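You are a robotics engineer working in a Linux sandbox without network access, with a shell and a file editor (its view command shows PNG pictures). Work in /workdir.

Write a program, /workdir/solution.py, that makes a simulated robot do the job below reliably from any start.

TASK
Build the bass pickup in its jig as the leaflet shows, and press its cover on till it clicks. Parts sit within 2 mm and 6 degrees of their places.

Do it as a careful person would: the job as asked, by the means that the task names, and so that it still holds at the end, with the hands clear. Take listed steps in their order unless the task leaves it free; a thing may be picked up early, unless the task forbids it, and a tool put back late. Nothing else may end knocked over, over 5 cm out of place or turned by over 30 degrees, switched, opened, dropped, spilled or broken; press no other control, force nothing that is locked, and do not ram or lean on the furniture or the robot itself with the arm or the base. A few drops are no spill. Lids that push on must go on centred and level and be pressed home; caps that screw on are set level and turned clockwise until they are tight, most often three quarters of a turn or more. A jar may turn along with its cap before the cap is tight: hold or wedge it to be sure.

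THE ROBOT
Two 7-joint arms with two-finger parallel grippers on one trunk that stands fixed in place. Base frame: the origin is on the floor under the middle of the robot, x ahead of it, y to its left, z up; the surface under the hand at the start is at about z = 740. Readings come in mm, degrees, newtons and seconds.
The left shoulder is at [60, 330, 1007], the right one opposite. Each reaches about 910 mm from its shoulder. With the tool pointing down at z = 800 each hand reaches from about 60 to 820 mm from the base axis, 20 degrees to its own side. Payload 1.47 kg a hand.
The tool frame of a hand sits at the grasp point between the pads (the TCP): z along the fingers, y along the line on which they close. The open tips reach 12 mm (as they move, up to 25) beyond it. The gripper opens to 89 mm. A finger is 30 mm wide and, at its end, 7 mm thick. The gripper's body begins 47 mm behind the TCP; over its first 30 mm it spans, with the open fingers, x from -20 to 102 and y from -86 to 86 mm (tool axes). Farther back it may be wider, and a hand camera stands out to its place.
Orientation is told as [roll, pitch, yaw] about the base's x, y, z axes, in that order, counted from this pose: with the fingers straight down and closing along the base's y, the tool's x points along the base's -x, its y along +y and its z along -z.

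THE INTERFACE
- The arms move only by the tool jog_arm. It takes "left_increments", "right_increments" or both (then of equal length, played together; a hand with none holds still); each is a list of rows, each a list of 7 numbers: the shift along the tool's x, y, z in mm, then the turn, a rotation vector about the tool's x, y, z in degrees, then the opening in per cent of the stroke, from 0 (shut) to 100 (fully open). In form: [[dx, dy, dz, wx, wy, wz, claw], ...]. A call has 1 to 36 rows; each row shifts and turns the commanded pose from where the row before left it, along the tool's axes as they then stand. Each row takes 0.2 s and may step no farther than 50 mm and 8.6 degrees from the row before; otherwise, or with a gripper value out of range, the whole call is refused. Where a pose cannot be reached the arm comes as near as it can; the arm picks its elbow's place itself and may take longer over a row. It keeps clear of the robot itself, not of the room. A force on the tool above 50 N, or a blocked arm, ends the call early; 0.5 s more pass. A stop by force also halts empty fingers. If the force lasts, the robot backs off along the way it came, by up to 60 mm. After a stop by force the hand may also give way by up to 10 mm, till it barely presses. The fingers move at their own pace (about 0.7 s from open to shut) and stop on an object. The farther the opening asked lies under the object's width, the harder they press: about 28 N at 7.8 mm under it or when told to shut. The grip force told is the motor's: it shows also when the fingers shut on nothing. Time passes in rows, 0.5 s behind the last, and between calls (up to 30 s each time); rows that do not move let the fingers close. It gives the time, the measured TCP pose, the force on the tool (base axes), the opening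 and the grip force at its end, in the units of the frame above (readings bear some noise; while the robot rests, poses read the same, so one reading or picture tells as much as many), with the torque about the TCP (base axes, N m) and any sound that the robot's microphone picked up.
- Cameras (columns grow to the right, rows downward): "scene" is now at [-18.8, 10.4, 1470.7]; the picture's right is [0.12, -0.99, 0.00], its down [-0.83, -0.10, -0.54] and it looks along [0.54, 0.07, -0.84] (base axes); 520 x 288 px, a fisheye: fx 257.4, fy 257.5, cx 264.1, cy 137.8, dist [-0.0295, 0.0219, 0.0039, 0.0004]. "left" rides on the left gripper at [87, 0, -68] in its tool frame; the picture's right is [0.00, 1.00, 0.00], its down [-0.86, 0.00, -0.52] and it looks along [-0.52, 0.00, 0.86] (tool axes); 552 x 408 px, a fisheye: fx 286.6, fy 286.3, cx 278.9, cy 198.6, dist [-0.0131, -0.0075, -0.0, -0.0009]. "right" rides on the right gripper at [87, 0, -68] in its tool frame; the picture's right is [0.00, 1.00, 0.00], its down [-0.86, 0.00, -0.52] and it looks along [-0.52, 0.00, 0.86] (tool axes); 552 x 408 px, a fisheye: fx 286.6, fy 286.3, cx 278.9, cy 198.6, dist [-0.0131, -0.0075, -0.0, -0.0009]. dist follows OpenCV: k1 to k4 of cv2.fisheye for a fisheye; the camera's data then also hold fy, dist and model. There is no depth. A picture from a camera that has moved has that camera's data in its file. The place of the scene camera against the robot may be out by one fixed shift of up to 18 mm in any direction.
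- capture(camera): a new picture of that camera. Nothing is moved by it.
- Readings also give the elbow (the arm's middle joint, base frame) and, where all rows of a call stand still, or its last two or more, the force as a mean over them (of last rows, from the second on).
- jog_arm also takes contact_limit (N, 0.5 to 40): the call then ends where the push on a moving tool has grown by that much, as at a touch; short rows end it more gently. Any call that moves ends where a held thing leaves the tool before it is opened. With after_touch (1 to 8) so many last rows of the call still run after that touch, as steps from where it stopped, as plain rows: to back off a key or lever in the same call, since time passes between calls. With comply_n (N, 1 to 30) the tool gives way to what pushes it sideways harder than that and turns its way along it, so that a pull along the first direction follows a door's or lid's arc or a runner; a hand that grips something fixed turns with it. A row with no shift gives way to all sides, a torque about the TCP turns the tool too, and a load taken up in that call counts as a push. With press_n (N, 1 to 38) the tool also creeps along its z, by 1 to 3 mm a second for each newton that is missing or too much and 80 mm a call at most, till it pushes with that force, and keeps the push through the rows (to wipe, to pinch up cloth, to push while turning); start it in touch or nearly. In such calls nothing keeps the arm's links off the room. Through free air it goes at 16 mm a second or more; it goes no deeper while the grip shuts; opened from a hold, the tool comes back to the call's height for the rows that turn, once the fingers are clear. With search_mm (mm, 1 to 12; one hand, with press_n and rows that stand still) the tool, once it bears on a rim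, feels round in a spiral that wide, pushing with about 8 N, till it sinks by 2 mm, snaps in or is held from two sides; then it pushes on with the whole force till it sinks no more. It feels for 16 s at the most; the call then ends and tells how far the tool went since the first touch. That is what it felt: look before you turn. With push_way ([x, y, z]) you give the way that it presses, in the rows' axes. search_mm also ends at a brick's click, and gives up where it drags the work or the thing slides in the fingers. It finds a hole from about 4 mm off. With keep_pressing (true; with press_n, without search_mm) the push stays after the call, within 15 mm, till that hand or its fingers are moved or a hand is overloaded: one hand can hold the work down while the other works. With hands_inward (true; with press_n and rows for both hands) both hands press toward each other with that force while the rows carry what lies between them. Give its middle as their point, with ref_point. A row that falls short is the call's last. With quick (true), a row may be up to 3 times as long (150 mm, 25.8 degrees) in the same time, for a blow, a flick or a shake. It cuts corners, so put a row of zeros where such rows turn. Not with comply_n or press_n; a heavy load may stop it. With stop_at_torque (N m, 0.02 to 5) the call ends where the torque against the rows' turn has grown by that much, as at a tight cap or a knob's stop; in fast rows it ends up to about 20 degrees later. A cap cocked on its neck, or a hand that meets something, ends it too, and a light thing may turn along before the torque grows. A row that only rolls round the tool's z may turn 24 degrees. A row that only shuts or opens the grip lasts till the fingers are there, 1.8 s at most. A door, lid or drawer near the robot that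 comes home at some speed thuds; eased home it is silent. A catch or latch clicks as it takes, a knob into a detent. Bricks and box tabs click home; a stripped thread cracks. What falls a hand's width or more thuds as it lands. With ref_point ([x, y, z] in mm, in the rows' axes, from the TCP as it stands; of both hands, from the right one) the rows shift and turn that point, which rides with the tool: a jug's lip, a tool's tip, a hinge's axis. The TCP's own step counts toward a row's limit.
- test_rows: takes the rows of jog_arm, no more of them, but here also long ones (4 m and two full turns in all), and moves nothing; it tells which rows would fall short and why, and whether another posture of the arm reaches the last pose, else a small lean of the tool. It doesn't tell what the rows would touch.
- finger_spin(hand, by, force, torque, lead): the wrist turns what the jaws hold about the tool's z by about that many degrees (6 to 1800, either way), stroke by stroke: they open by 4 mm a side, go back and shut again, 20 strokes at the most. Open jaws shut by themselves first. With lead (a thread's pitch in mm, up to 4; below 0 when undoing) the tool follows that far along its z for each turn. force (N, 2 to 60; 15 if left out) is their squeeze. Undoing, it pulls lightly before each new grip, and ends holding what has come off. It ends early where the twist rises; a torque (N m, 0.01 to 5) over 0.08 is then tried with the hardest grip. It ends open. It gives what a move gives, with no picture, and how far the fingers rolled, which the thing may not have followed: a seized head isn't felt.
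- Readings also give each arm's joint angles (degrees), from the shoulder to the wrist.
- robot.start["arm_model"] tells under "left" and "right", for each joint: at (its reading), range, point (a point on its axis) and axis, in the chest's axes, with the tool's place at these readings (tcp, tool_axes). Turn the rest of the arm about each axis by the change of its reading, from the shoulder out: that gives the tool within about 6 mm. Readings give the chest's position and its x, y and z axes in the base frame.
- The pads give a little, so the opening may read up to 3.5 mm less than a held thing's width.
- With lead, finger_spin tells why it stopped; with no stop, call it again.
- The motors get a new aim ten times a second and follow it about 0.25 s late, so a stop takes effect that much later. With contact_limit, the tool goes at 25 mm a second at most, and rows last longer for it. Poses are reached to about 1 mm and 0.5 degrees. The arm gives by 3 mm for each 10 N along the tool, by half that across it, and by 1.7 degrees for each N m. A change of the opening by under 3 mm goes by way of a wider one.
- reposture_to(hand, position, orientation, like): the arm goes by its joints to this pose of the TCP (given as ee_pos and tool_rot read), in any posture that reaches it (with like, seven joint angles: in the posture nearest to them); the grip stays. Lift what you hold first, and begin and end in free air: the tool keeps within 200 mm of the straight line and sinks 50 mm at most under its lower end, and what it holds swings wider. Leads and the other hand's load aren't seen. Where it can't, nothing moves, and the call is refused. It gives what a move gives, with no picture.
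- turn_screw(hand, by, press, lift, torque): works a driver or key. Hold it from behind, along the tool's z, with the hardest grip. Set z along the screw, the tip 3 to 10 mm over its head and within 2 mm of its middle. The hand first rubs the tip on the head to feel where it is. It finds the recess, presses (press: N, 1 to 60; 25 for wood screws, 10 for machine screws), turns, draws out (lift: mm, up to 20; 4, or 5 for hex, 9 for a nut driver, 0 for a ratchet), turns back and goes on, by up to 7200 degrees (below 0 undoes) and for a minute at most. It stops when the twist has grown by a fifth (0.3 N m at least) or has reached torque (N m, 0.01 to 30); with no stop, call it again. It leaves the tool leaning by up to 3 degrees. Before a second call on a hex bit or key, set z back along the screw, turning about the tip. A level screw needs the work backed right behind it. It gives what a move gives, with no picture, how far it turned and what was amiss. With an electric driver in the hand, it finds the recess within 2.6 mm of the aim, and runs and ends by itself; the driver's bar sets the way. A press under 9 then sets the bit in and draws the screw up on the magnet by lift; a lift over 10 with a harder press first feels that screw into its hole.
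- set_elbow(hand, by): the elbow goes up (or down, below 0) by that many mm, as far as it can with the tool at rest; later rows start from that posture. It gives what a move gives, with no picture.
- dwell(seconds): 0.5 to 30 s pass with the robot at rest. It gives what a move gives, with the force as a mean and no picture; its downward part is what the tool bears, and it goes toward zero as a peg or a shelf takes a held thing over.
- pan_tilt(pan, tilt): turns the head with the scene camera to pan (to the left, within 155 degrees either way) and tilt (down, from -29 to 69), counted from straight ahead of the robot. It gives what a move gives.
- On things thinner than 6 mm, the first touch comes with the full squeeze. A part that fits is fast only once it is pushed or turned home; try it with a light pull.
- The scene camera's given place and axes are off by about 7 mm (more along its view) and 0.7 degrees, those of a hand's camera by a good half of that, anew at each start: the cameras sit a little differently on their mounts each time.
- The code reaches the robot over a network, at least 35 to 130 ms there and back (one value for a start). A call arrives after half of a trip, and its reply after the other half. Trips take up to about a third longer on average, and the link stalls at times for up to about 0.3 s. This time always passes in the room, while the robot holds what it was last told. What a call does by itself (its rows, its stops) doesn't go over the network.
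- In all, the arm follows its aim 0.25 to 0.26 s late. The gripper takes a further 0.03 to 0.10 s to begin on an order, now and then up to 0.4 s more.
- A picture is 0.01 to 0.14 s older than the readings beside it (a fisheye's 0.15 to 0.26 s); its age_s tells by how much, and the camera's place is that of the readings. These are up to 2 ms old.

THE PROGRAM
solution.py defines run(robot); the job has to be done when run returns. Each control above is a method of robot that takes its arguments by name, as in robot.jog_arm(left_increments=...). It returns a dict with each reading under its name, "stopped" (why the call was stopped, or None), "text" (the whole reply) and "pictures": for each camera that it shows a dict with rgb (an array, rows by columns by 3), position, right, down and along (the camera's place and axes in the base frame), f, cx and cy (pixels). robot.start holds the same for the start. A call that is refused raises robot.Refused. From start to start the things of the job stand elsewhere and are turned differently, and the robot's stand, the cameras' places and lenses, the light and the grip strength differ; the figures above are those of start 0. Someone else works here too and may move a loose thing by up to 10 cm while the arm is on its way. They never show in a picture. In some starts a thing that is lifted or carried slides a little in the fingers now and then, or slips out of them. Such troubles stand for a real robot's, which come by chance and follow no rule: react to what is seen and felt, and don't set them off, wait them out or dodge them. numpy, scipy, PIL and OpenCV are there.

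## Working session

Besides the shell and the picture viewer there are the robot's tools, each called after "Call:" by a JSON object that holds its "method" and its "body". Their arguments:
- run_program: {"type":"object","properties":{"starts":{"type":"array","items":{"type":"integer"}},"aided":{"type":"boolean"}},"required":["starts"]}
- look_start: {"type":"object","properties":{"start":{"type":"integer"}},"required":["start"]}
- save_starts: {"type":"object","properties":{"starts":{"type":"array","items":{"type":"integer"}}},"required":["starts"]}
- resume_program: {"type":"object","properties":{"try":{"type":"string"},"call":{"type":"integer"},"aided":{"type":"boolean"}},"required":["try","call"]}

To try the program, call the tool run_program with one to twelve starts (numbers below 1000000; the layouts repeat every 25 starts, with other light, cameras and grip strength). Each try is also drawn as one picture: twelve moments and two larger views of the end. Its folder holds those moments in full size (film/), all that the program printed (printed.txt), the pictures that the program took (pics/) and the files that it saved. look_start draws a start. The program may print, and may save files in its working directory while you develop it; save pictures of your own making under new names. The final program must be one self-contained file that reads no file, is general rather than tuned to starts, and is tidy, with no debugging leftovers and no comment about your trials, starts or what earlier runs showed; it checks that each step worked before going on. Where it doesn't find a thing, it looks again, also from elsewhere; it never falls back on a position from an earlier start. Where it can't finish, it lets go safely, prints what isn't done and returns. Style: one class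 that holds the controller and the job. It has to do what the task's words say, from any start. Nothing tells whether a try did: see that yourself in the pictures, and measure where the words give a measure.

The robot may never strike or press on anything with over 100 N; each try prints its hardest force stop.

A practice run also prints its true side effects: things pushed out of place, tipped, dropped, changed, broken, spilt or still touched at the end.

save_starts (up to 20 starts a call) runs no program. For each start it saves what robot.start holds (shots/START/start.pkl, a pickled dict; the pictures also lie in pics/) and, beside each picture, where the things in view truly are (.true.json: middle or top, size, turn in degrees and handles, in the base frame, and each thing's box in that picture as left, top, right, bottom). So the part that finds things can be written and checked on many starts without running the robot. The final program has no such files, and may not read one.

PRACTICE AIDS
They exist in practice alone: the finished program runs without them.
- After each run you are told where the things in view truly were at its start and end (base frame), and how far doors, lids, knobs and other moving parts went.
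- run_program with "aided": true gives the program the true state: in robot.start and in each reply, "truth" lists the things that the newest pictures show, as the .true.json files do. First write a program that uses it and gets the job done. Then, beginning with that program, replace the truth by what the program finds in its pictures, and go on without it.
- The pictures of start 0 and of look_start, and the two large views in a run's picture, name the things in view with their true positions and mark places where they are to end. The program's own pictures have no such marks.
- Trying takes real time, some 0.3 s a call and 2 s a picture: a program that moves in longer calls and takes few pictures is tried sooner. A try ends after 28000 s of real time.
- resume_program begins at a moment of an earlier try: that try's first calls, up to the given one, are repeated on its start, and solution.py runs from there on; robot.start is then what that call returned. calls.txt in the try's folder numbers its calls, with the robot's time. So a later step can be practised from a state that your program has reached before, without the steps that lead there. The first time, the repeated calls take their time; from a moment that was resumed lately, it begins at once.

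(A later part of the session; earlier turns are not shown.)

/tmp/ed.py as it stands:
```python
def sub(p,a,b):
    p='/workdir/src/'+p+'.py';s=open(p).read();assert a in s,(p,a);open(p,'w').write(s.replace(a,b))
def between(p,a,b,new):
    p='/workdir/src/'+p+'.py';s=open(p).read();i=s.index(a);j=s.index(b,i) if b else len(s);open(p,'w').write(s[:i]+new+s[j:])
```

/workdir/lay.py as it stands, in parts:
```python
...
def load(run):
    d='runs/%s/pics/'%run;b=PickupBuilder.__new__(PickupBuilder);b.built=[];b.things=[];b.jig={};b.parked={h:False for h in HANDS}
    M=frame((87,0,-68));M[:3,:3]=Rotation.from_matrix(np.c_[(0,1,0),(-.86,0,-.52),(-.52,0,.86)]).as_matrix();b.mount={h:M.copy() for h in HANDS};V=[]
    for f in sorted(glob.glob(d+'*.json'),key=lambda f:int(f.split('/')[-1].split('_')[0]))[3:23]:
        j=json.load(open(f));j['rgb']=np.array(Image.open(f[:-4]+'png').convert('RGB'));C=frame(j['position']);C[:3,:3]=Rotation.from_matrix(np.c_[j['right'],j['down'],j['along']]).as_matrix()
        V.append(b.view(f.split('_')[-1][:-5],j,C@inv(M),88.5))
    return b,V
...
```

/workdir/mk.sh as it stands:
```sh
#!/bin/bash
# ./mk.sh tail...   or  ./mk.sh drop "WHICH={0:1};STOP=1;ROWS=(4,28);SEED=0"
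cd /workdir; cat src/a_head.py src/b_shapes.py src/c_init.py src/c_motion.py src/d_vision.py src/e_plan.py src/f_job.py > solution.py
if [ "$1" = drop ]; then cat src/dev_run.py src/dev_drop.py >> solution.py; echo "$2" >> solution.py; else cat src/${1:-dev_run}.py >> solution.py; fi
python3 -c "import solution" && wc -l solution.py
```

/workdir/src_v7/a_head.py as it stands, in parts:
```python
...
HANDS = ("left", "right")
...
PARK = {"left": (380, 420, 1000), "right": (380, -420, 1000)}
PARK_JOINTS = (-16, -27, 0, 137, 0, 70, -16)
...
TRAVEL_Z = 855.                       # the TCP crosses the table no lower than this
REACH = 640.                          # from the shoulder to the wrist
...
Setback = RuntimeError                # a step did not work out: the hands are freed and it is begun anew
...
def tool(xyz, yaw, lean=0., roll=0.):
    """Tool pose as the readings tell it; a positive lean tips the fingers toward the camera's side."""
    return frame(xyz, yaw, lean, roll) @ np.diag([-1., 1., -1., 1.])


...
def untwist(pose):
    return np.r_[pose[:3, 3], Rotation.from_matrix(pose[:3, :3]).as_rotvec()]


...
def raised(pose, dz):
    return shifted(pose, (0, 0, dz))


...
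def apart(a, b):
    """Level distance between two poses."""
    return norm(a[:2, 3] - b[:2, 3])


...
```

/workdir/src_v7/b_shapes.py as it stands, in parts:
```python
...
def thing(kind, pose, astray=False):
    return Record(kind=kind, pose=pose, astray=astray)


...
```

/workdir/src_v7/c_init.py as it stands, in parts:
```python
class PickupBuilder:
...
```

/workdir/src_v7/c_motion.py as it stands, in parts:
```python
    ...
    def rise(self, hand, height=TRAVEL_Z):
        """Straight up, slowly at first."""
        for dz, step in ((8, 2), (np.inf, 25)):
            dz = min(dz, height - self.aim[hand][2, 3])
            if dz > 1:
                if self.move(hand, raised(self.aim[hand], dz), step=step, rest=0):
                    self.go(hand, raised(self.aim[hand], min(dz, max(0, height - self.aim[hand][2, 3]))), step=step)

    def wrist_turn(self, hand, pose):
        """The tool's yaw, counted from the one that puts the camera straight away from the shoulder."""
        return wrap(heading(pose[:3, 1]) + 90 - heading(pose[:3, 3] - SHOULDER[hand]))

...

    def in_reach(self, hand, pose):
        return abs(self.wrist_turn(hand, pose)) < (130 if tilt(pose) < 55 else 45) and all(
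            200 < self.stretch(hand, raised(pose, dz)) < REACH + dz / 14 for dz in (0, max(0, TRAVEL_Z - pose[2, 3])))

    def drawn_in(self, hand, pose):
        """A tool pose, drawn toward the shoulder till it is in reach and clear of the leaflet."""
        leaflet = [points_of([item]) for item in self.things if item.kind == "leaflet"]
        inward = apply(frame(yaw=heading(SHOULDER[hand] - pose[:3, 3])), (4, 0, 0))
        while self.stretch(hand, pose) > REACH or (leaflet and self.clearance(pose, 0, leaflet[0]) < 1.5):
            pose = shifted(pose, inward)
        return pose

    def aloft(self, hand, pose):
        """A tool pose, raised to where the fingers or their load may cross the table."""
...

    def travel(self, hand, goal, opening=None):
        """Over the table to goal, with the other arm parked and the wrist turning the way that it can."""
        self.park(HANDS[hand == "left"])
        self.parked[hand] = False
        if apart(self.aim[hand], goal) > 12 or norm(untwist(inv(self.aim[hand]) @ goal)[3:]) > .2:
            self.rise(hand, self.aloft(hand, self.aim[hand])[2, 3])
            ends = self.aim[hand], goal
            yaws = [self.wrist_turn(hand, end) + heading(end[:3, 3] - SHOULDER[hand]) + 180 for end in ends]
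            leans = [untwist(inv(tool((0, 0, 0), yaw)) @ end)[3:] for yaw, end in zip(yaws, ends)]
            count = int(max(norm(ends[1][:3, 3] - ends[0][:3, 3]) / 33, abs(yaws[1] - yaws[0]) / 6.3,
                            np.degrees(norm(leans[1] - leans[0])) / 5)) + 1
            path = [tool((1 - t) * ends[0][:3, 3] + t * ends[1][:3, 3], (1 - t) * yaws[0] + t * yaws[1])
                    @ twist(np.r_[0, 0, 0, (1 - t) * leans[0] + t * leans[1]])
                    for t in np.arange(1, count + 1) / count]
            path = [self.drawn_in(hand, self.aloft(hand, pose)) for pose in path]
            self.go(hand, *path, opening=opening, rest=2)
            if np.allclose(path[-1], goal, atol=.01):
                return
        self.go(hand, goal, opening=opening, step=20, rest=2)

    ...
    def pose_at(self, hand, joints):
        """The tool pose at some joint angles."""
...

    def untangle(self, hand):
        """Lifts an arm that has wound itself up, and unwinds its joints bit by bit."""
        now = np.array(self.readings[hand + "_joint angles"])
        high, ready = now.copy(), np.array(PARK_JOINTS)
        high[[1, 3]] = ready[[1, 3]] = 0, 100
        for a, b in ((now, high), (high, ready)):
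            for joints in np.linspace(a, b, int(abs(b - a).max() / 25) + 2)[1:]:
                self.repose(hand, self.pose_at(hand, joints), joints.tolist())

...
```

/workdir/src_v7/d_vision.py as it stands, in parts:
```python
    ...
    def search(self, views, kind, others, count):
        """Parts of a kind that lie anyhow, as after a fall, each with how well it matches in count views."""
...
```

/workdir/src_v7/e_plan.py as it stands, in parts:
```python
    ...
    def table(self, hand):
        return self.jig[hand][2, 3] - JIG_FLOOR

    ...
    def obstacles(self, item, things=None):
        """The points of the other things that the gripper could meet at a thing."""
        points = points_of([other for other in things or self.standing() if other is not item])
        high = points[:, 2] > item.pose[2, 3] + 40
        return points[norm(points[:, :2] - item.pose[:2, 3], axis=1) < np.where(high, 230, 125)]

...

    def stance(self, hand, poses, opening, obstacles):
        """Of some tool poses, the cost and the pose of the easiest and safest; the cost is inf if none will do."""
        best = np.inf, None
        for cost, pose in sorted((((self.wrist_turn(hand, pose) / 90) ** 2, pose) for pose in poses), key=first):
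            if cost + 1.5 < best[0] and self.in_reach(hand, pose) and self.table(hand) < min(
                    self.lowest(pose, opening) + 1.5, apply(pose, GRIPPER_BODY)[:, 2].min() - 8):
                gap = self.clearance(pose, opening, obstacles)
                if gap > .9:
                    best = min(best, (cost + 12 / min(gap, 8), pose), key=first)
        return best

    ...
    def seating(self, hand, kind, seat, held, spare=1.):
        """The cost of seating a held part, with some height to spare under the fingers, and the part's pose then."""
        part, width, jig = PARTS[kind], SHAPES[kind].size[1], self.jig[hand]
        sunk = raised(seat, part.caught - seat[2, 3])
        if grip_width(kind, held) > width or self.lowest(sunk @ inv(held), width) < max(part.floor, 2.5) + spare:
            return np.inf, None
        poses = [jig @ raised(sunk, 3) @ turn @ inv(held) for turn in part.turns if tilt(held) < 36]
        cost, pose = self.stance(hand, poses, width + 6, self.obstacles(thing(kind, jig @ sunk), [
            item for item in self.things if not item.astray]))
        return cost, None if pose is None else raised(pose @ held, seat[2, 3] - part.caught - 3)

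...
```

```bash
cd /workdir; cat ed.py; python3 - <<'E'
from ed import *
import re
p='src/c_motion.py';s=open(p).read()
i=s.index('    def untangle(self, hand):')
s=s[:i]+'''    def unwind(self, hand):
        """Lifts an arm that has wound itself up a little, or else turns its joints some way back."""
        now = np.array(self.readings[hand + "_joint angles"])
        way = PARK_JOINTS - now
        way[[1, 3]] = (-10, 110) - now[[1, 3]]
        if abs(way[[1, 3]]).max() > 25:
            way[[0, 2, 4, 5, 6]] = 0
        joints = now + way.clip(-30, 30) * self.chance.uniform(.2, 1, 7)
        with suppress(self.robot.Refused):
            self.repose(hand, self.pose_at(hand, joints), joints.tolist())

    def park(self, hand):
        """Puts the arm aside, elbow up and wrist in the middle of its range."""
        if self.parked[hand]:
            return
        with suppress(Setback):       # a joint at its end may hinder the rise, but not a change of posture
            self.rise(hand, TRAVEL_Z + 20)
        for _ in range(40):
            with suppress(self.robot.Refused):
                self.repose(hand, tool(PARK[hand], 180), PARK_JOINTS)
                self.parked[hand] = True
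                return
            self.unwind(hand)
        raise Setback(f"the {hand} arm finds no way aside")
'''
s=s.replace('''        self.parked[hand] = False
        if apart(self.aim[hand], goal) > 12 or norm(untwist(inv(self.aim[hand]) @ goal)[3:]) > .2:
            self.rise(hand, self.aloft(hand, self.aim[hand])[2, 3])
''','''        far = apart(self.aim[hand], goal) > 12 or norm(untwist(inv(self.aim[hand]) @ goal)[3:]) > .2
        if far and self.wound_up(hand):
            self.park(hand)
        self.parked[hand] = False
        if far:
            self.rise(hand, self.aloft(hand, self.aim[hand])[2, 3])
''')
s=s.replace('''    def travel(self, hand''','''    def wound_up(self, hand):
        """Whether leaning far has left the arm with its upper arm or its wrist turned over, which cuts its reach."""
        joints = self.readings[hand + "_joint angles"]
        return abs(joints[2]) > 90 or joints[5] < 0

    def travel(self, hand''')
s=s.replace('def in_reach(self, hand, pose):','def in_reach(self, hand, pose, reach=REACH):').replace('< REACH + dz / 14','< reach + dz / 14')
open(p,'w').write(s)
p='src/e_plan.py';s=open(p).read()
s=s.replace('def stance(self, hand, poses, opening, obstacles):','def stance(self, hand, poses, opening, obstacles, reach=REACH):')
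s=s.replace('self.in_reach(hand, pose) and self.table(hand) < min(','self.in_reach(hand, pose, reach) and self.table(hand) < min(')
s=s.replace('''        """The cost of seating a held part, with some height to spare under the fingers, and the part's pose then."""''','''        """The cost of seating a held part, with some height and reach to spare, and the part's pose then."""''')
s=s.replace('''        cost, pose = self.stance(hand, poses, width + 6, self.obstacles(thing(kind, jig @ sunk), [
            item for item in self.things if not item.astray]))
''','''        obstacles = self.obstacles(thing(kind, jig @ sunk), [item for item in self.things if not item.astray])
        cost, pose = self.stance(hand, poses, width + 6, obstacles, REACH - 3 * spare)
''')
open(p,'w').write(s)
E
cat > src/dev_post.py <<'E'
import time
np.set_printoptions(precision=0,suppress=True,linewidth=220)
class P(PickupBuilder):
    block=0;rule=True
    def J(s,h): return np.array(s.readings[h+'_joint angles'])
    def wound_up(s,h): return s.rule and super().wound_up(h)
    def repose(s,h,pose,joints):
        if joints is PARK_JOINTS and s.block and abs(s.J(h)-PARK_JOINTS)[[4,5,6]].max()>40: raise s.robot.Refused('blocked')
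        try: super().repose(h,pose,joints)
        except s.robot.Refused as e:
            s.f.write('    REFUSED %s now %s want %s at %s\n'%(str(e)[:60],s.J(h),np.array(joints,float),pose[:3,3]));raise
        s.f.write('    repose %s want %s at %s\n'%(s.J(h),np.array(joints,float),pose[:3,3]))
def run(robot):
    s=P(robot);s.f=open('log.txt','w',buffering=1);t0=time.time()
    rng=np.random.default_rng(int(abs(robot.start['pictures']['scene']['position'][0]*1000+robot.start['pictures']['scene']['position'][1]*10)))
    for h in HANDS: s.park(h)
    def rnd(h,leans,box):
        for _ in range(999):
            lean=rng.choice(leans);yaw=rng.uniform(0,360);xy=rng.uniform(*box)
            p=tool((*xy,780),yaw,lean)
            if s.in_reach(h,p): return raised(p,95),lean
        return rnd(h,(0,),box)
    while time.time()-t0<360:
        h=HANDS[rng.integers(2)];L=[rng.choice((40,50,63))];s.rule=bool(rng.integers(2));s.block=not s.rule
        s.f.write('TRIAL %s %d rule %s\n'%(h,L[0],s.rule))
        for leans,box in ((L,((450,-350),(800,350))),(L,((450,-120),(600,120))),((0,15,30),((450,-300),(750,300))),((0,15,30),((550,-100),(720,100)))):
            p,lean=rnd(h,leans,box);p=s.drawn_in(h,p)
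            try: s.travel(h,p);r='ok'
            except Setback as e: r='FAIL rule %s '%s.rule+str(e)
            s.f.write('  lean %d turn %d %s J %s %s\n'%(lean,s.wrist_turn(h,p),p[:3,3],s.J(h),r))
            if r!='ok': break
        try: s.park(h)
        except Setback:
            s.f.write('STUCK %s %s\n'%(h,list(s.J(h))));break
E
./mk.sh dev_post
```

```text
def sub(p,a,b):
    p='/workdir/src/'+p+'.py';s=open(p).read();assert a in s,(p,a);open(p,'w').write(s.replace(a,b))
def between(p,a,b,new):
    p='/workdir/src/'+p+'.py';s=open(p).read();i=s.index(a);j=s.index(b,i) if b else len(s);open(p,'w').write(s[:i]+new+s[j:])
1418 solution.py
```

Call:
{"method": "run_program", "body": {"starts": [37,38,39,40,41,42,43,44], "aided": true}}

```text
start 37: the program ran to its end; ended at 979 s after 315 calls; force stops 0; side effects: none; picture: runs/045_start37/film.png
truly, at the start (base frame, mm): pickup baseplate middle [482.0, 97.0, 750.0], turned 16.0 degrees; ferrite bar middle [485.0, -90.0, 757.0], turned -90.0 degrees; wound coil middle [628.0, 93.0, 746.0], turned -51.0 degrees; wound coil middle [738.0, 168.0, 746.0], turned 85.0 degrees; pole piece middle [537.0, 0.0, 752.0], turned 105.0 degrees; pole piece middle [539.0, -73.0, 752.0], turned -29.0 degrees; pole piece middle [728.0, -29.0, 752.0], turned 80.0 degrees; pole piece middle [694.0, -335.0, 752.0], turned -86.0 degrees; pole piece middle [668.0, 13.0, 752.0], turned 125.0 degrees; pole piece middle [528.0, -342.0, 752.0], turned 137.0 degrees; pole piece middle [505.0, -406.0, 752.0], turned -112.0 degrees; pole piece middle [710.0, -205.0, 752.0], turned -54.0 degrees; pickup cover middle [512.0, -215.0, 750.0], turned -56.0 degrees; magnet rest middle [485.0, -90.0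, 747.0], turned -90.0 degrees; pole holder middle [635.0, -280.0, 747.0], turned -90.0 degrees
truly, at the end (base frame, mm): pickup baseplate middle [482.0, 97.0, 750.0], turned 16.0 degrees; ferrite bar middle [485.0, -90.0, 757.0], turned -90.0 degrees; wound coil middle [628.0, 93.0, 746.0], turned -51.0 degrees; wound coil middle [738.0, 168.0, 746.0], turned 85.0 degrees; pole piece middle [537.0, 0.0, 752.0], turned 105.0 degrees; pole piece middle [539.0, -73.0, 752.0], turned -29.0 degrees; pole piece middle [728.0, -29.0, 752.0], turned 80.0 degrees; pole piece middle [694.0, -335.0, 752.0], turned -86.0 degrees; pole piece middle [668.0, 13.0, 752.0], turned 125.0 degrees; pole piece middle [528.0, -342.0, 752.0], turned 137.0 degrees; pole piece middle [505.0, -406.0, 752.0], turned -112.0 degrees; pole piece middle [710.0, -205.0, 752.0], turned -54.0 degrees; pickup cover middle [512.0, -215.0, 750.0], turned -56.0 degrees; pole holder middle [635.0, -280.0, 747.0], turned -90.0 degrees; magnet rest middle [485.0, -90.0, 747.0], turned -90.0 degrees

start 38: the program ran to its end; ended at 969 s after 340 calls; force stops 0; side effects: none; picture: runs/045_start38/film.png
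truly, at the start (base frame, mm): pickup baseplate middle [499.0, 149.0, 750.0], turned 177.0 degrees; ferrite bar middle [567.0, -72.0, 757.0], turned -86.0 degrees; wound coil middle [591.0, 186.0, 746.0], turned 102.0 degrees; wound coil middle [735.0, 115.0, 746.0], turned -105.0 degrees; pole piece middle [669.0, 107.0, 752.0], turned 22.0 degrees; pole piece middle [651.0, 64.0, 752.0], turned -143.0 degrees; pole piece middle [558.0, -230.0, 752.0], turned -168.0 degrees; pole piece middle [747.0, -173.0, 752.0], turned 14.0 degrees; pole piece middle [520.0, -154.0, 752.0], turned 45.0 degrees; pole piece middle [577.0, 17.0, 752.0], turned 115.0 degrees; pole piece middle [563.0, -144.0, 752.0], turned -7.0 degrees; pole piece middle [502.0, -94.0, 752.0], turned -165.0 degrees; pickup cover middle [577.0, -393.0, 750.0], turned -33.0 degrees; magnet rest middle [567.0, -72.0, 747.0], turned -86.0 degrees; pole holder middle [685.0, -230.0, 747.0], turned -90.0 degrees
truly, at the end (base frame, mm): pickup baseplate middle [499.0, 149.0, 750.0], turned 177.0 degrees; ferrite bar middle [567.0, -72.0, 757.0], turned -86.0 degrees; wound coil middle [591.0, 186.0, 746.0], turned 102.0 degrees; wound coil middle [735.0, 115.0, 746.0], turned -105.0 degrees; pole piece middle [669.0, 107.0, 752.0], turned 22.0 degrees; pole piece middle [651.0, 64.0, 752.0], turned -143.0 degrees; pole piece middle [558.0, -230.0, 752.0], turned -168.0 degrees; pole piece middle [747.0, -173.0, 752.0], turned 14.0 degrees; pole piece middle [520.0, -154.0, 752.0], turned 45.0 degrees; pole piece middle [577.0, 17.0, 752.0], turned 115.0 degrees; pole piece middle [563.0, -144.0, 752.0], turned -7.0 degrees; pole piece middle [502.0, -94.0, 752.0], turned -165.0 degrees; pickup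 cover middle [577.0, -393.0, 750.0], turned -33.0 degrees; pole holder middle [685.0, -230.0, 747.0], turned -90.0 degrees

start 39: the program ran to its end; ended at 952 s after 365 calls; force stops 0; side effects: none; picture: runs/045_start39/film.png
truly, at the start (base frame, mm): pickup baseplate middle [569.0, 89.0, 750.0], turned -110.0 degrees; ferrite bar middle [505.0, -44.0, 757.0], turned -81.0 degrees; wound coil middle [572.0, 223.0, 746.0], turned -121.0 degrees; wound coil middle [742.0, 132.0, 746.0], turned -20.0 degrees; pole piece middle [604.0, -131.0, 752.0], turned -6.0 degrees; pole piece middle [491.0, 61.0, 752.0], turned 86.0 degrees; pole piece middle [772.0, -154.0, 752.0], turned 121.0 degrees; pole piece middle [537.0, -332.0, 752.0], turned -151.0 degrees; pole piece middle [623.0, -328.0, 752.0], turned -179.0 degrees; pole piece middle [590.0, -315.0, 752.0], turned 102.0 degrees; pole piece middle [790.0, -321.0, 752.0], turned 75.0 degrees; pole piece middle [785.0, -121.0, 752.0], turned -60.0 degrees; pickup cover middle [540.0, -175.0, 750.0], turned -65.0 degrees; magnet rest middle [505.0, -44.0, 747.0], turned -81.0 degrees; pole holder middle [685.0, -230.0, 747.0], turned -90.0 degrees
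truly, at the end (base frame, mm): pickup baseplate middle [569.0, 89.0, 750.0], turned -110.0 degrees; ferrite bar middle [505.0, -44.0, 757.0], turned -81.0 degrees; wound coil middle [572.0, 223.0, 746.0], turned -121.0 degrees; wound coil middle [742.0, 132.0, 746.0], turned -20.0 degrees; pole piece middle [604.0, -131.0, 752.0], turned -6.0 degrees; pole piece middle [491.0, 61.0, 752.0], turned 86.0 degrees; pole piece middle [537.0, -332.0, 752.0], turned -151.0 degrees; pole piece middle [623.0, -328.0, 752.0], turned -179.0 degrees; pole piece middle [590.0, -315.0, 752.0], turned 102.0 degrees; pole piece middle [790.0, -321.0, 752.0], turned 75.0 degrees; pickup cover middle [540.0, -175.0, 750.0], turned -65.0 degrees; pole holder middle [685.0, -230.0, 747.0], turned -90.0 degrees

start 40: the program ran to its end; ended at 954 s after 345 calls; force stops 0; side effects: none; picture: runs/045_start40/film.png
truly, at the start (base frame, mm): pickup baseplate middle [537.0, 343.0, 750.0], turned -135.0 degrees; ferrite bar middle [500.0, 80.0, 757.0], turned -71.0 degrees; wound coil middle [512.0, 220.0, 746.0], turned -75.0 degrees; wound coil middle [750.0, 388.0, 746.0], turned -20.0 degrees; pole piece middle [780.0, -37.0, 752.0], turned -125.0 degrees; pole piece middle [562.0, 31.0, 752.0], turned -176.0 degrees; pole piece middle [613.0, -31.0, 752.0], turned 168.0 degrees; pole piece middle [646.0, 262.0, 752.0], turned -166.0 degrees; pole piece middle [677.0, 207.0, 752.0], turned -60.0 degrees; pole piece middle [666.0, 299.0, 752.0], turned -134.0 degrees; pole piece middle [600.0, 5.0, 752.0], turned -67.0 degrees; pole piece middle [730.0, -200.0, 752.0], turned -108.0 degrees; pickup cover middle [558.0, -130.0, 750.0], turned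 173.0 degrees; magnet rest middle [500.0, 80.0, 747.0], turned -71.0 degrees; pole holder middle [685.0, -80.0, 747.0], turned -90.0 degrees
truly, at the end (base frame, mm): pickup baseplate middle [537.0, 343.0, 750.0], turned -135.0 degrees; ferrite bar middle [500.0, 80.0, 757.0], turned -71.0 degrees; wound coil middle [512.0, 220.0, 746.0], turned -75.0 degrees; wound coil middle [750.0, 388.0, 746.0], turned -20.0 degrees; pole piece middle [780.0, -37.0, 752.0], turned -125.0 degrees; pole piece middle [562.0, 31.0, 752.0], turned -176.0 degrees; pole piece middle [613.0, -31.0, 752.0], turned 168.0 degrees; pole piece middle [646.0, 262.0, 752.0], turned -166.0 degrees; pole piece middle [677.0, 207.0, 752.0], turned -60.0 degrees; pole piece middle [666.0, 299.0, 752.0], turned -134.0 degrees; pole piece middle [600.0, 5.0, 752.0], turned -67.0 degrees; pole piece middle [730.0, -200.0, 752.0], turned -108.0 degrees; pickup cover middle [558.0, -130.0, 750.0], turned 173.0 degrees; magnet rest middle [500.0, 80.0, 747.0], turned -71.0 degrees

start 41: the program ran to its end; ended at 967 s after 350 calls; force stops 0; side effects: none; picture: runs/045_start41/film.png
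truly, at the start (base frame, mm): pickup baseplate middle [530.0, 55.0, 750.0], turned 100.0 degrees; ferrite bar middle [512.0, -107.0, 757.0], turned -108.0 degrees; wound coil middle [706.0, -111.0, 746.0], turned -96.0 degrees; wound coil middle [590.0, 162.0, 746.0], turned -138.0 degrees; pole piece middle [564.0, -326.0, 752.0], turned 37.0 degrees; pole piece middle [557.0, -385.0, 752.0], turned -89.0 degrees; pole piece middle [701.0, -343.0, 752.0], turned -35.0 degrees; pole piece middle [586.0, -463.0, 752.0], turned 60.0 degrees; pole piece middle [443.0, 21.0, 752.0], turned 108.0 degrees; pole piece middle [561.0, -214.0, 752.0], turned 140.0 degrees; pole piece middle [591.0, -10.0, 752.0], turned 40.0 degrees; pole piece middle [454.0, -95.0, 752.0], turned 69.0 degrees; pickup cover middle [469.0, -263.0, 750.0], turned -88.0 degrees; magnet rest middle [512.0, -107.0, 747.0], turned -108.0 degrees; pole holder middle [635.0, -280.0, 747.0], turned -90.0 degrees
truly, at the end (base frame, mm): pickup baseplate middle [530.0, 55.0, 750.0], turned 100.0 degrees; ferrite bar middle [512.0, -107.0, 757.0], turned -108.0 degrees; wound coil middle [706.0, -111.0, 746.0], turned -96.0 degrees; wound coil middle [590.0, 162.0, 746.0], turned -138.0 degrees; pole piece middle [564.0, -326.0, 752.0], turned 37.0 degrees; pole piece middle [557.0, -385.0, 752.0], turned -89.0 degrees; pole piece middle [701.0, -343.0, 752.0], turned -35.0 degrees; pole piece middle [586.0, -463.0, 752.0], turned 60.0 degrees; pole piece middle [443.0, 21.0, 752.0], turned 108.0 degrees; pole piece middle [561.0, -214.0, 752.0], turned 140.0 degrees; pole piece middle [591.0, -10.0, 752.0], turned 40.0 degrees; pole piece middle [454.0, -95.0, 752.0], turned 69.0 degrees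; pickup cover middle [469.0, -263.0, 750.0], turned -88.0 degrees; pole holder middle [635.0, -280.0, 747.0], turned -90.0 degrees; magnet rest middle [512.0, -107.0, 747.0], turned -108.0 degrees

start 42: the program ran to its end; ended at 977 s after 329 calls; force stops 0; side effects: none; picture: runs/045_start42/film.png
truly, at the start (base frame, mm): pickup baseplate middle [516.0, 258.0, 751.0], turned -51.0 degrees; ferrite bar middle [443.0, 45.0, 757.0], turned -85.0 degrees; wound coil middle [553.0, 0.0, 746.0], turned -98.0 degrees; wound coil middle [667.0, 179.0, 746.0], turned 10.0 degrees; pole piece middle [704.0, -106.0, 752.0], turned -112.0 degrees; pole piece middle [719.0, -164.0, 752.0], turned -31.0 degrees; pole piece middle [707.0, -15.0, 752.0], turned -128.0 degrees; pole piece middle [531.0, -234.0, 752.0], turned -121.0 degrees; pole piece middle [554.0, 157.0, 752.0], turned -81.0 degrees; pole piece middle [498.0, 50.0, 752.0], turned 42.0 degrees; pole piece middle [701.0, 49.0, 752.0], turned 171.0 degrees; pole piece middle [483.0, -70.0, 752.0], turned 14.0 degrees; pickup cover middle [516.0, -151.0, 750.0], turned -110.0 degrees; pole holder middle [635.0, -130.0, 747.0], turned -90.0 degrees; magnet rest middle [443.0, 45.0, 747.0], turned -85.0 degrees
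truly, at the end (base frame, mm): pickup baseplate middle [516.0, 258.0, 751.0], turned -51.0 degrees; ferrite bar middle [443.0, 45.0, 757.0], turned -85.0 degrees; wound coil middle [553.0, 0.0, 746.0], turned -98.0 degrees; wound coil middle [667.0, 179.0, 746.0], turned 10.0 degrees; pole piece middle [704.0, -106.0, 752.0], turned -112.0 degrees; pole piece middle [719.0, -164.0, 752.0], turned -31.0 degrees; pole piece middle [707.0, -15.0, 752.0], turned -128.0 degrees; pole piece middle [531.0, -234.0, 752.0], turned -121.0 degrees; pole piece middle [554.0, 157.0, 752.0], turned -81.0 degrees; pole piece middle [498.0, 50.0, 752.0], turned 42.0 degrees; pole piece middle [483.0, -70.0, 752.0], turned 14.0 degrees; pickup cover middle [516.0, -151.0, 750.0], turned -110.0 degrees; tuning machine middle [705.0, -574.0, 758.0], turned -90.0 degrees

start 43: the program ran to its end; ended at 947 s after 365 calls; force stops 0; side effects: none; picture: runs/045_start43/film.png
truly, at the start (base frame, mm): pickup baseplate middle [570.0, 237.0, 750.0], turned -116.0 degrees; ferrite bar middle [531.0, 116.0, 757.0], turned -89.0 degrees; wound coil middle [596.0, 336.0, 746.0], turned 152.0 degrees; wound coil middle [696.0, 256.0, 746.0], turned -142.0 degrees; pole piece middle [768.0, 81.0, 752.0], turned 154.0 degrees; pole piece middle [517.0, 5.0, 752.0], turned -2.0 degrees; pole piece middle [596.0, 29.0, 752.0], turned -86.0 degrees; pole piece middle [829.0, -236.0, 752.0], turned -67.0 degrees; pole piece middle [739.0, 165.0, 752.0], turned 101.0 degrees; pole piece middle [746.0, -197.0, 752.0], turned 16.0 degrees; pole piece middle [599.0, -142.0, 752.0], turned 141.0 degrees; pole piece middle [689.0, 192.0, 752.0], turned 86.0 degrees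; pickup cover middle [528.0, -74.0, 750.0], turned -167.0 degrees; magnet rest middle [531.0, 116.0, 747.0], turned -89.0 degrees; pole holder middle [685.0, -130.0, 747.0], turned -90.0 degrees
truly, at the end (base frame, mm): pickup baseplate middle [570.0, 237.0, 750.0], turned -116.0 degrees; ferrite bar middle [531.0, 116.0, 757.0], turned -89.0 degrees; wound coil middle [596.0, 336.0, 746.0], turned 152.0 degrees; wound coil middle [696.0, 256.0, 746.0], turned -142.0 degrees; pole piece middle [768.0, 81.0, 752.0], turned 154.0 degrees; pole piece middle [517.0, 5.0, 752.0], turned -2.0 degrees; pole piece middle [596.0, 29.0, 752.0], turned -86.0 degrees; pole piece middle [829.0, -236.0, 752.0], turned -67.0 degrees; pole piece middle [739.0, 165.0, 752.0], turned 101.0 degrees; pole piece middle [746.0, -197.0, 752.0], turned 16.0 degrees; pole piece middle [599.0, -142.0, 752.0], turned 141.0 degrees; pole piece middle [689.0, 192.0, 752.0], turned 86.0 degrees; pickup cover middle [528.0, -74.0, 750.0], turned -167.0 degrees; magnet rest middle [531.0, 116.0, 747.0], turned -89.0 degrees

start 44: the program ran to its end; ended at 961 s after 353 calls; force stops 0; side effects: none; picture: runs/045_start44/film.png
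truly, at the start (base frame, mm): pickup baseplate middle [462.0, 229.0, 750.0], turned -13.0 degrees; ferrite bar middle [480.0, -59.0, 757.0], turned -61.0 degrees; wound coil middle [696.0, 127.0, 746.0], turned 64.0 degrees; wound coil middle [597.0, 223.0, 746.0], turned -22.0 degrees; pole piece middle [485.0, -139.0, 752.0], turned -143.0 degrees; pole piece middle [490.0, -306.0, 752.0], turned 52.0 degrees; pole piece middle [599.0, 109.0, 752.0], turned 40.0 degrees; pole piece middle [705.0, 51.0, 752.0], turned -95.0 degrees; pole piece middle [459.0, 104.0, 752.0], turned 58.0 degrees; pole piece middle [516.0, 76.0, 752.0], turned 52.0 degrees; pole piece middle [503.0, -263.0, 752.0], turned 10.0 degrees; pole piece middle [549.0, -398.0, 752.0], turned -62.0 degrees; pickup cover middle [770.0, -371.0, 750.0], turned -137.0 degrees; pole holder middle [635.0, -230.0, 747.0], turned -90.0 degrees; magnet rest middle [480.0, -59.0, 747.0], turned -61.0 degrees; leaflet middle [876.0, 43.0, 873.0], turned -94.0 degrees
truly, at the end (base frame, mm): pickup baseplate middle [462.0, 229.0, 750.0], turned -13.0 degrees; ferrite bar middle [480.0, -59.0, 757.0], turned -61.0 degrees; wound coil middle [696.0, 127.0, 746.0], turned 64.0 degrees; wound coil middle [597.0, 223.0, 746.0], turned -22.0 degrees; pole piece middle [485.0, -139.0, 752.0], turned -143.0 degrees; pole piece middle [490.0, -306.0, 752.0], turned 52.0 degrees; pole piece middle [599.0, 109.0, 752.0], turned 40.0 degrees; pole piece middle [705.0, 51.0, 752.0], turned -95.0 degrees; pole piece middle [459.0, 104.0, 752.0], turned 58.0 degrees; pole piece middle [516.0, 76.0, 752.0], turned 52.0 degrees; pole piece middle [503.0, -263.0, 752.0], turned 10.0 degrees; pole piece middle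 [549.0, -398.0, 752.0], turned -62.0 degrees; pickup cover middle [770.0, -371.0, 750.0], turned -137.0 degrees; pole holder middle [635.0, -230.0, 747.0], turned -90.0 degrees
```

```bash
cd /workdir; cat runs/045_*/log.txt > /tmp/all.txt; for k in "TRIAL.*True" "TRIAL.*False" "FAIL rule True" "FAIL rule False" REFUSED STUCK; do echo "$k" $(grep -c "$k" /tmp/all.txt); done; grep -B4 "FAIL rule True" /tmp/all.txt | cut -c1-170|head -30;  grep REFUSED /tmp/all.txt | cut -c1-190|head -30; python3 - <<'E'
import re,numpy as np
n=0;N=[];Z=[]
for l in open('/tmp/all.txt'):
    if 'repose' in l:
        n+=1;Z.append(np.array(re.search(r'at \[(.*?)\]',l)[1].split(),float))
    elif 'lean' in l or 'TRIAL' in l: N.append(n);n=0
print(np.bincount(N));Z=np.array(Z);print(Z.min(0),Z.max(0)); print(Z[(Z[:,2]<1030)&(Z[:,0]>600)][:20], (Z[:,2]<860).sum())
E
```

```text
TRIAL.*True 157
TRIAL.*False 162
FAIL rule True 1
FAIL rule False 40
REFUSED 3
STUCK 0
    repose [-15. -28.  -1. 138.  -0.  70. -16.] want [-16. -27.   0. 137.   0.  70. -16.] at [ 380. -420. 1000.]
TRIAL right 50 rule True
  lean 50 turn -123 [ 585. -163.  875.] J [ 14.  60.  38.  55. -58. 118. 149.] ok
  lean 50 turn -6 [456. -81. 875.] J [ -27.   -3.   58.  141. -161.    9.  167.] ok
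  lean 30 turn 70 [483. 173. 875.] J [  34.   73.   12.   22. -160.  -75.  106.] FAIL rule True right hand out of reach, approached as far as the arm can
    REFUSED it found no way there; nothing moved now [130.  -9. -47. 111.   1. -48. -45.] want [119. -10. -22. 110.   1. -39. -28.] at [  24.  210. 1495.]
    REFUSED it found no way there; nothing moved now [175. -19. -89. 110. -79.  96.  66.] want [166. -12. -66. 110. -63.  72.  47.] at [ 180. -198. 1122.]
    REFUSED it found no way there; nothing moved now [148. -12. -66. 110. -67.  67.  45.] want [142. -10. -37. 110. -53.  68.  23.] at [  91. -195. 1143.]
[1128  284    1   10   18   22   26   18   12    7    3    9   12    9
    3    4    1]
[  95. -818.  787.] [ 712.  758. 1512.]
[[ 635.  -28.  890.]
 [ 647.  125.  926.]
 [ 628.  150.  983.]
 [ 619.  159. 1011.]
 [ 614.   10. 1015.]
 [ 641.  -52. 1025.]
 [ 680.  -28.  839.]
 [ 617.   28.  882.]
 [ 668.  -20. 1017.]
 [ 603.  -67.  944.]
 [ 608.  105.  989.]
 [ 698.   43. 1011.]
 [ 629.   60. 1004.]
 [ 605.   83.  997.]
 [ 614.  -10.  973.]
 [ 607.   56. 1013.]
 [ 702.  125.  977.]
 [ 619.  188.  975.]
 [ 637.   68.  960.]
 [ 609.  -37.  986.]] 22
```

```bash
cd /workdir; python3 - <<'E'
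from ed import *
between('c_motion','    def unwind(self, hand):','    def park(','''    def unwind(self, hand):
        """Takes an arm that has wound itself up one step back: first upward, then joint by joint."""
        now = np.array(self.readings[hand + "_joint angles"])
        way = PARK_JOINTS - now
        way[[1, 3]] = (-10, 110) - now[[1, 3]]
        if abs(way[[1, 3]]).max() > 25:
            way[[0, 2, 4, 5, 6]] /= 10
        for joints in now + way.clip(-30, 30) * self.chance.uniform(0, 1, (20, 7)):
            pose = self.pose_at(hand, joints)
            if pose[2, 3] > min(self.pose(hand)[2, 3], 950):
                with suppress(self.robot.Refused):
                    return self.repose(hand, pose, joints.tolist())

''')
sub('c_motion','return abs(joints[2]) > 90 or joints[5] < 0','return abs(joints[2]) > 90 or abs(joints[4]) > 120 or joints[5] < 0')
E
./mk.sh final; cat > uw.py <<'E'
import re,pickle,numpy as np,solution as S
from types import SimpleNamespace as R
d=pickle.load(open('shots/0/start.pkl','rb'))
b=S.PickupBuilder(R(start=d,Refused=KeyError))
def rep(h,pose,j):
    b.readings[h+'_joint angles']=list(j);P[0]=pose;Z.append(pose[:3,3])
b.repose=rep;P=[0];b.pose=lambda h:P[0]
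N=[];low=[]
for l in open('/tmp/all.txt'):
    if l.startswith('TRIAL'): h=l.split()[1]
    m=re.match(r'\s+lean (\d+) turn (-?\d+) \[(.*?)\] J \[(.*?)\] (\w+)',l)
    if m:
        j=np.array(m[4].split(),float);b.readings[h+'_joint angles']=list(j);P[0]=b.pose_at(h,j);Z=[];z0=P[0][2,3]
        if not b.wound_up(h): continue
        for n in range(60):
            if abs(np.array(b.readings[h+'_joint angles'])-S.PARK_JOINTS)[[0,2,4,5,6]].max()<30: break
            b.unwind(h)
        N.append(n);low.append(min(z[2] for z in Z)-z0 if Z else 0)
        if n>40: print(j,np.round(b.readings[h+'_joint angles']))
print(np.bincount(N),min(low))
E
python3 uw.py
```

```text
1390 solution.py
[ 0  0  0  0  3 14 23 43 60 60 52 54 30 28 12  4  2  2  0  0  1] 0.1914445906529636
```

```bash
cd /workdir; ./mk.sh; nproc; (OMP_NUM_THREADS=1 python3 sim.py real | tail -8 | cut -c1-200) & for i in 0 1 2 3; do (OMP_NUM_THREADS=1 python3 sim.py $((i*40)) $((i*40+40)) | tail -4 | cut -c1-200) & done; wait; cat src/dev_lean.py >> solution.py
```

```text
1480 solution.py
2
ok 40 of 40 time 12 max 41 Counter({'lean coil': 19, 'lean cover': 11, 'lean baseplate': 5, 'drag coil': 5, 'lean bar': 3, 'put pole': 2, 'put baseplate': 1})
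r5 ok [624, 61] 13 12s drag coil [-78, -54, 101] -> [-108, -54, 101]
r13 ok [675, -38] 13 4s lean coil 15
r14 ok [674, -41] 13 5s lean coil 8
r17 ok [624, 61] 13 17s drag coil [-70, -60, 82] -> [-110, -60, 82]
r21 ok [674, 12] 13 18s lean coil 15
r22 ok [676, -40] 13 28s lean baseplate 15 | drag coil [105, -48, 89] -> [85, -148, 89]
r7 ok [576, 111] 13 225s drag pole [48, -15, 0] -> [78, -15, 0]
ok 24 of 24 time 21 max 225 Counter({'lean coil': 4, 'drag coil': 4, 'lean baseplate': 1, 'drag pole': 1})
ok 40 of 40 time 14 max 62 Counter({'lean coil': 22, 'lean cover': 14, 'lean baseplate': 12, 'lean bar': 8, 'put pole': 6, 'drag coil': 4, 'drag cover': 2})
ok 40 of 40 time 14 max 128 Counter({'lean coil': 11, 'lean cover': 9, 'lean baseplate': 6, 'lean bar': 3, 'drag coil': 3, 'put pole': 3, 'drag cover': 2, 'put cover': 2, 'drag pole': 1, 'drag basepla
ok 40 of 40 time 15 max 83 Counter({'lean coil': 14, 'put pole': 7, 'lean cover': 6, 'lean baseplate': 4, 'lean bar': 2, 'drag cover': 1, 'drag coil': 1, 'drag pole': 1})
```

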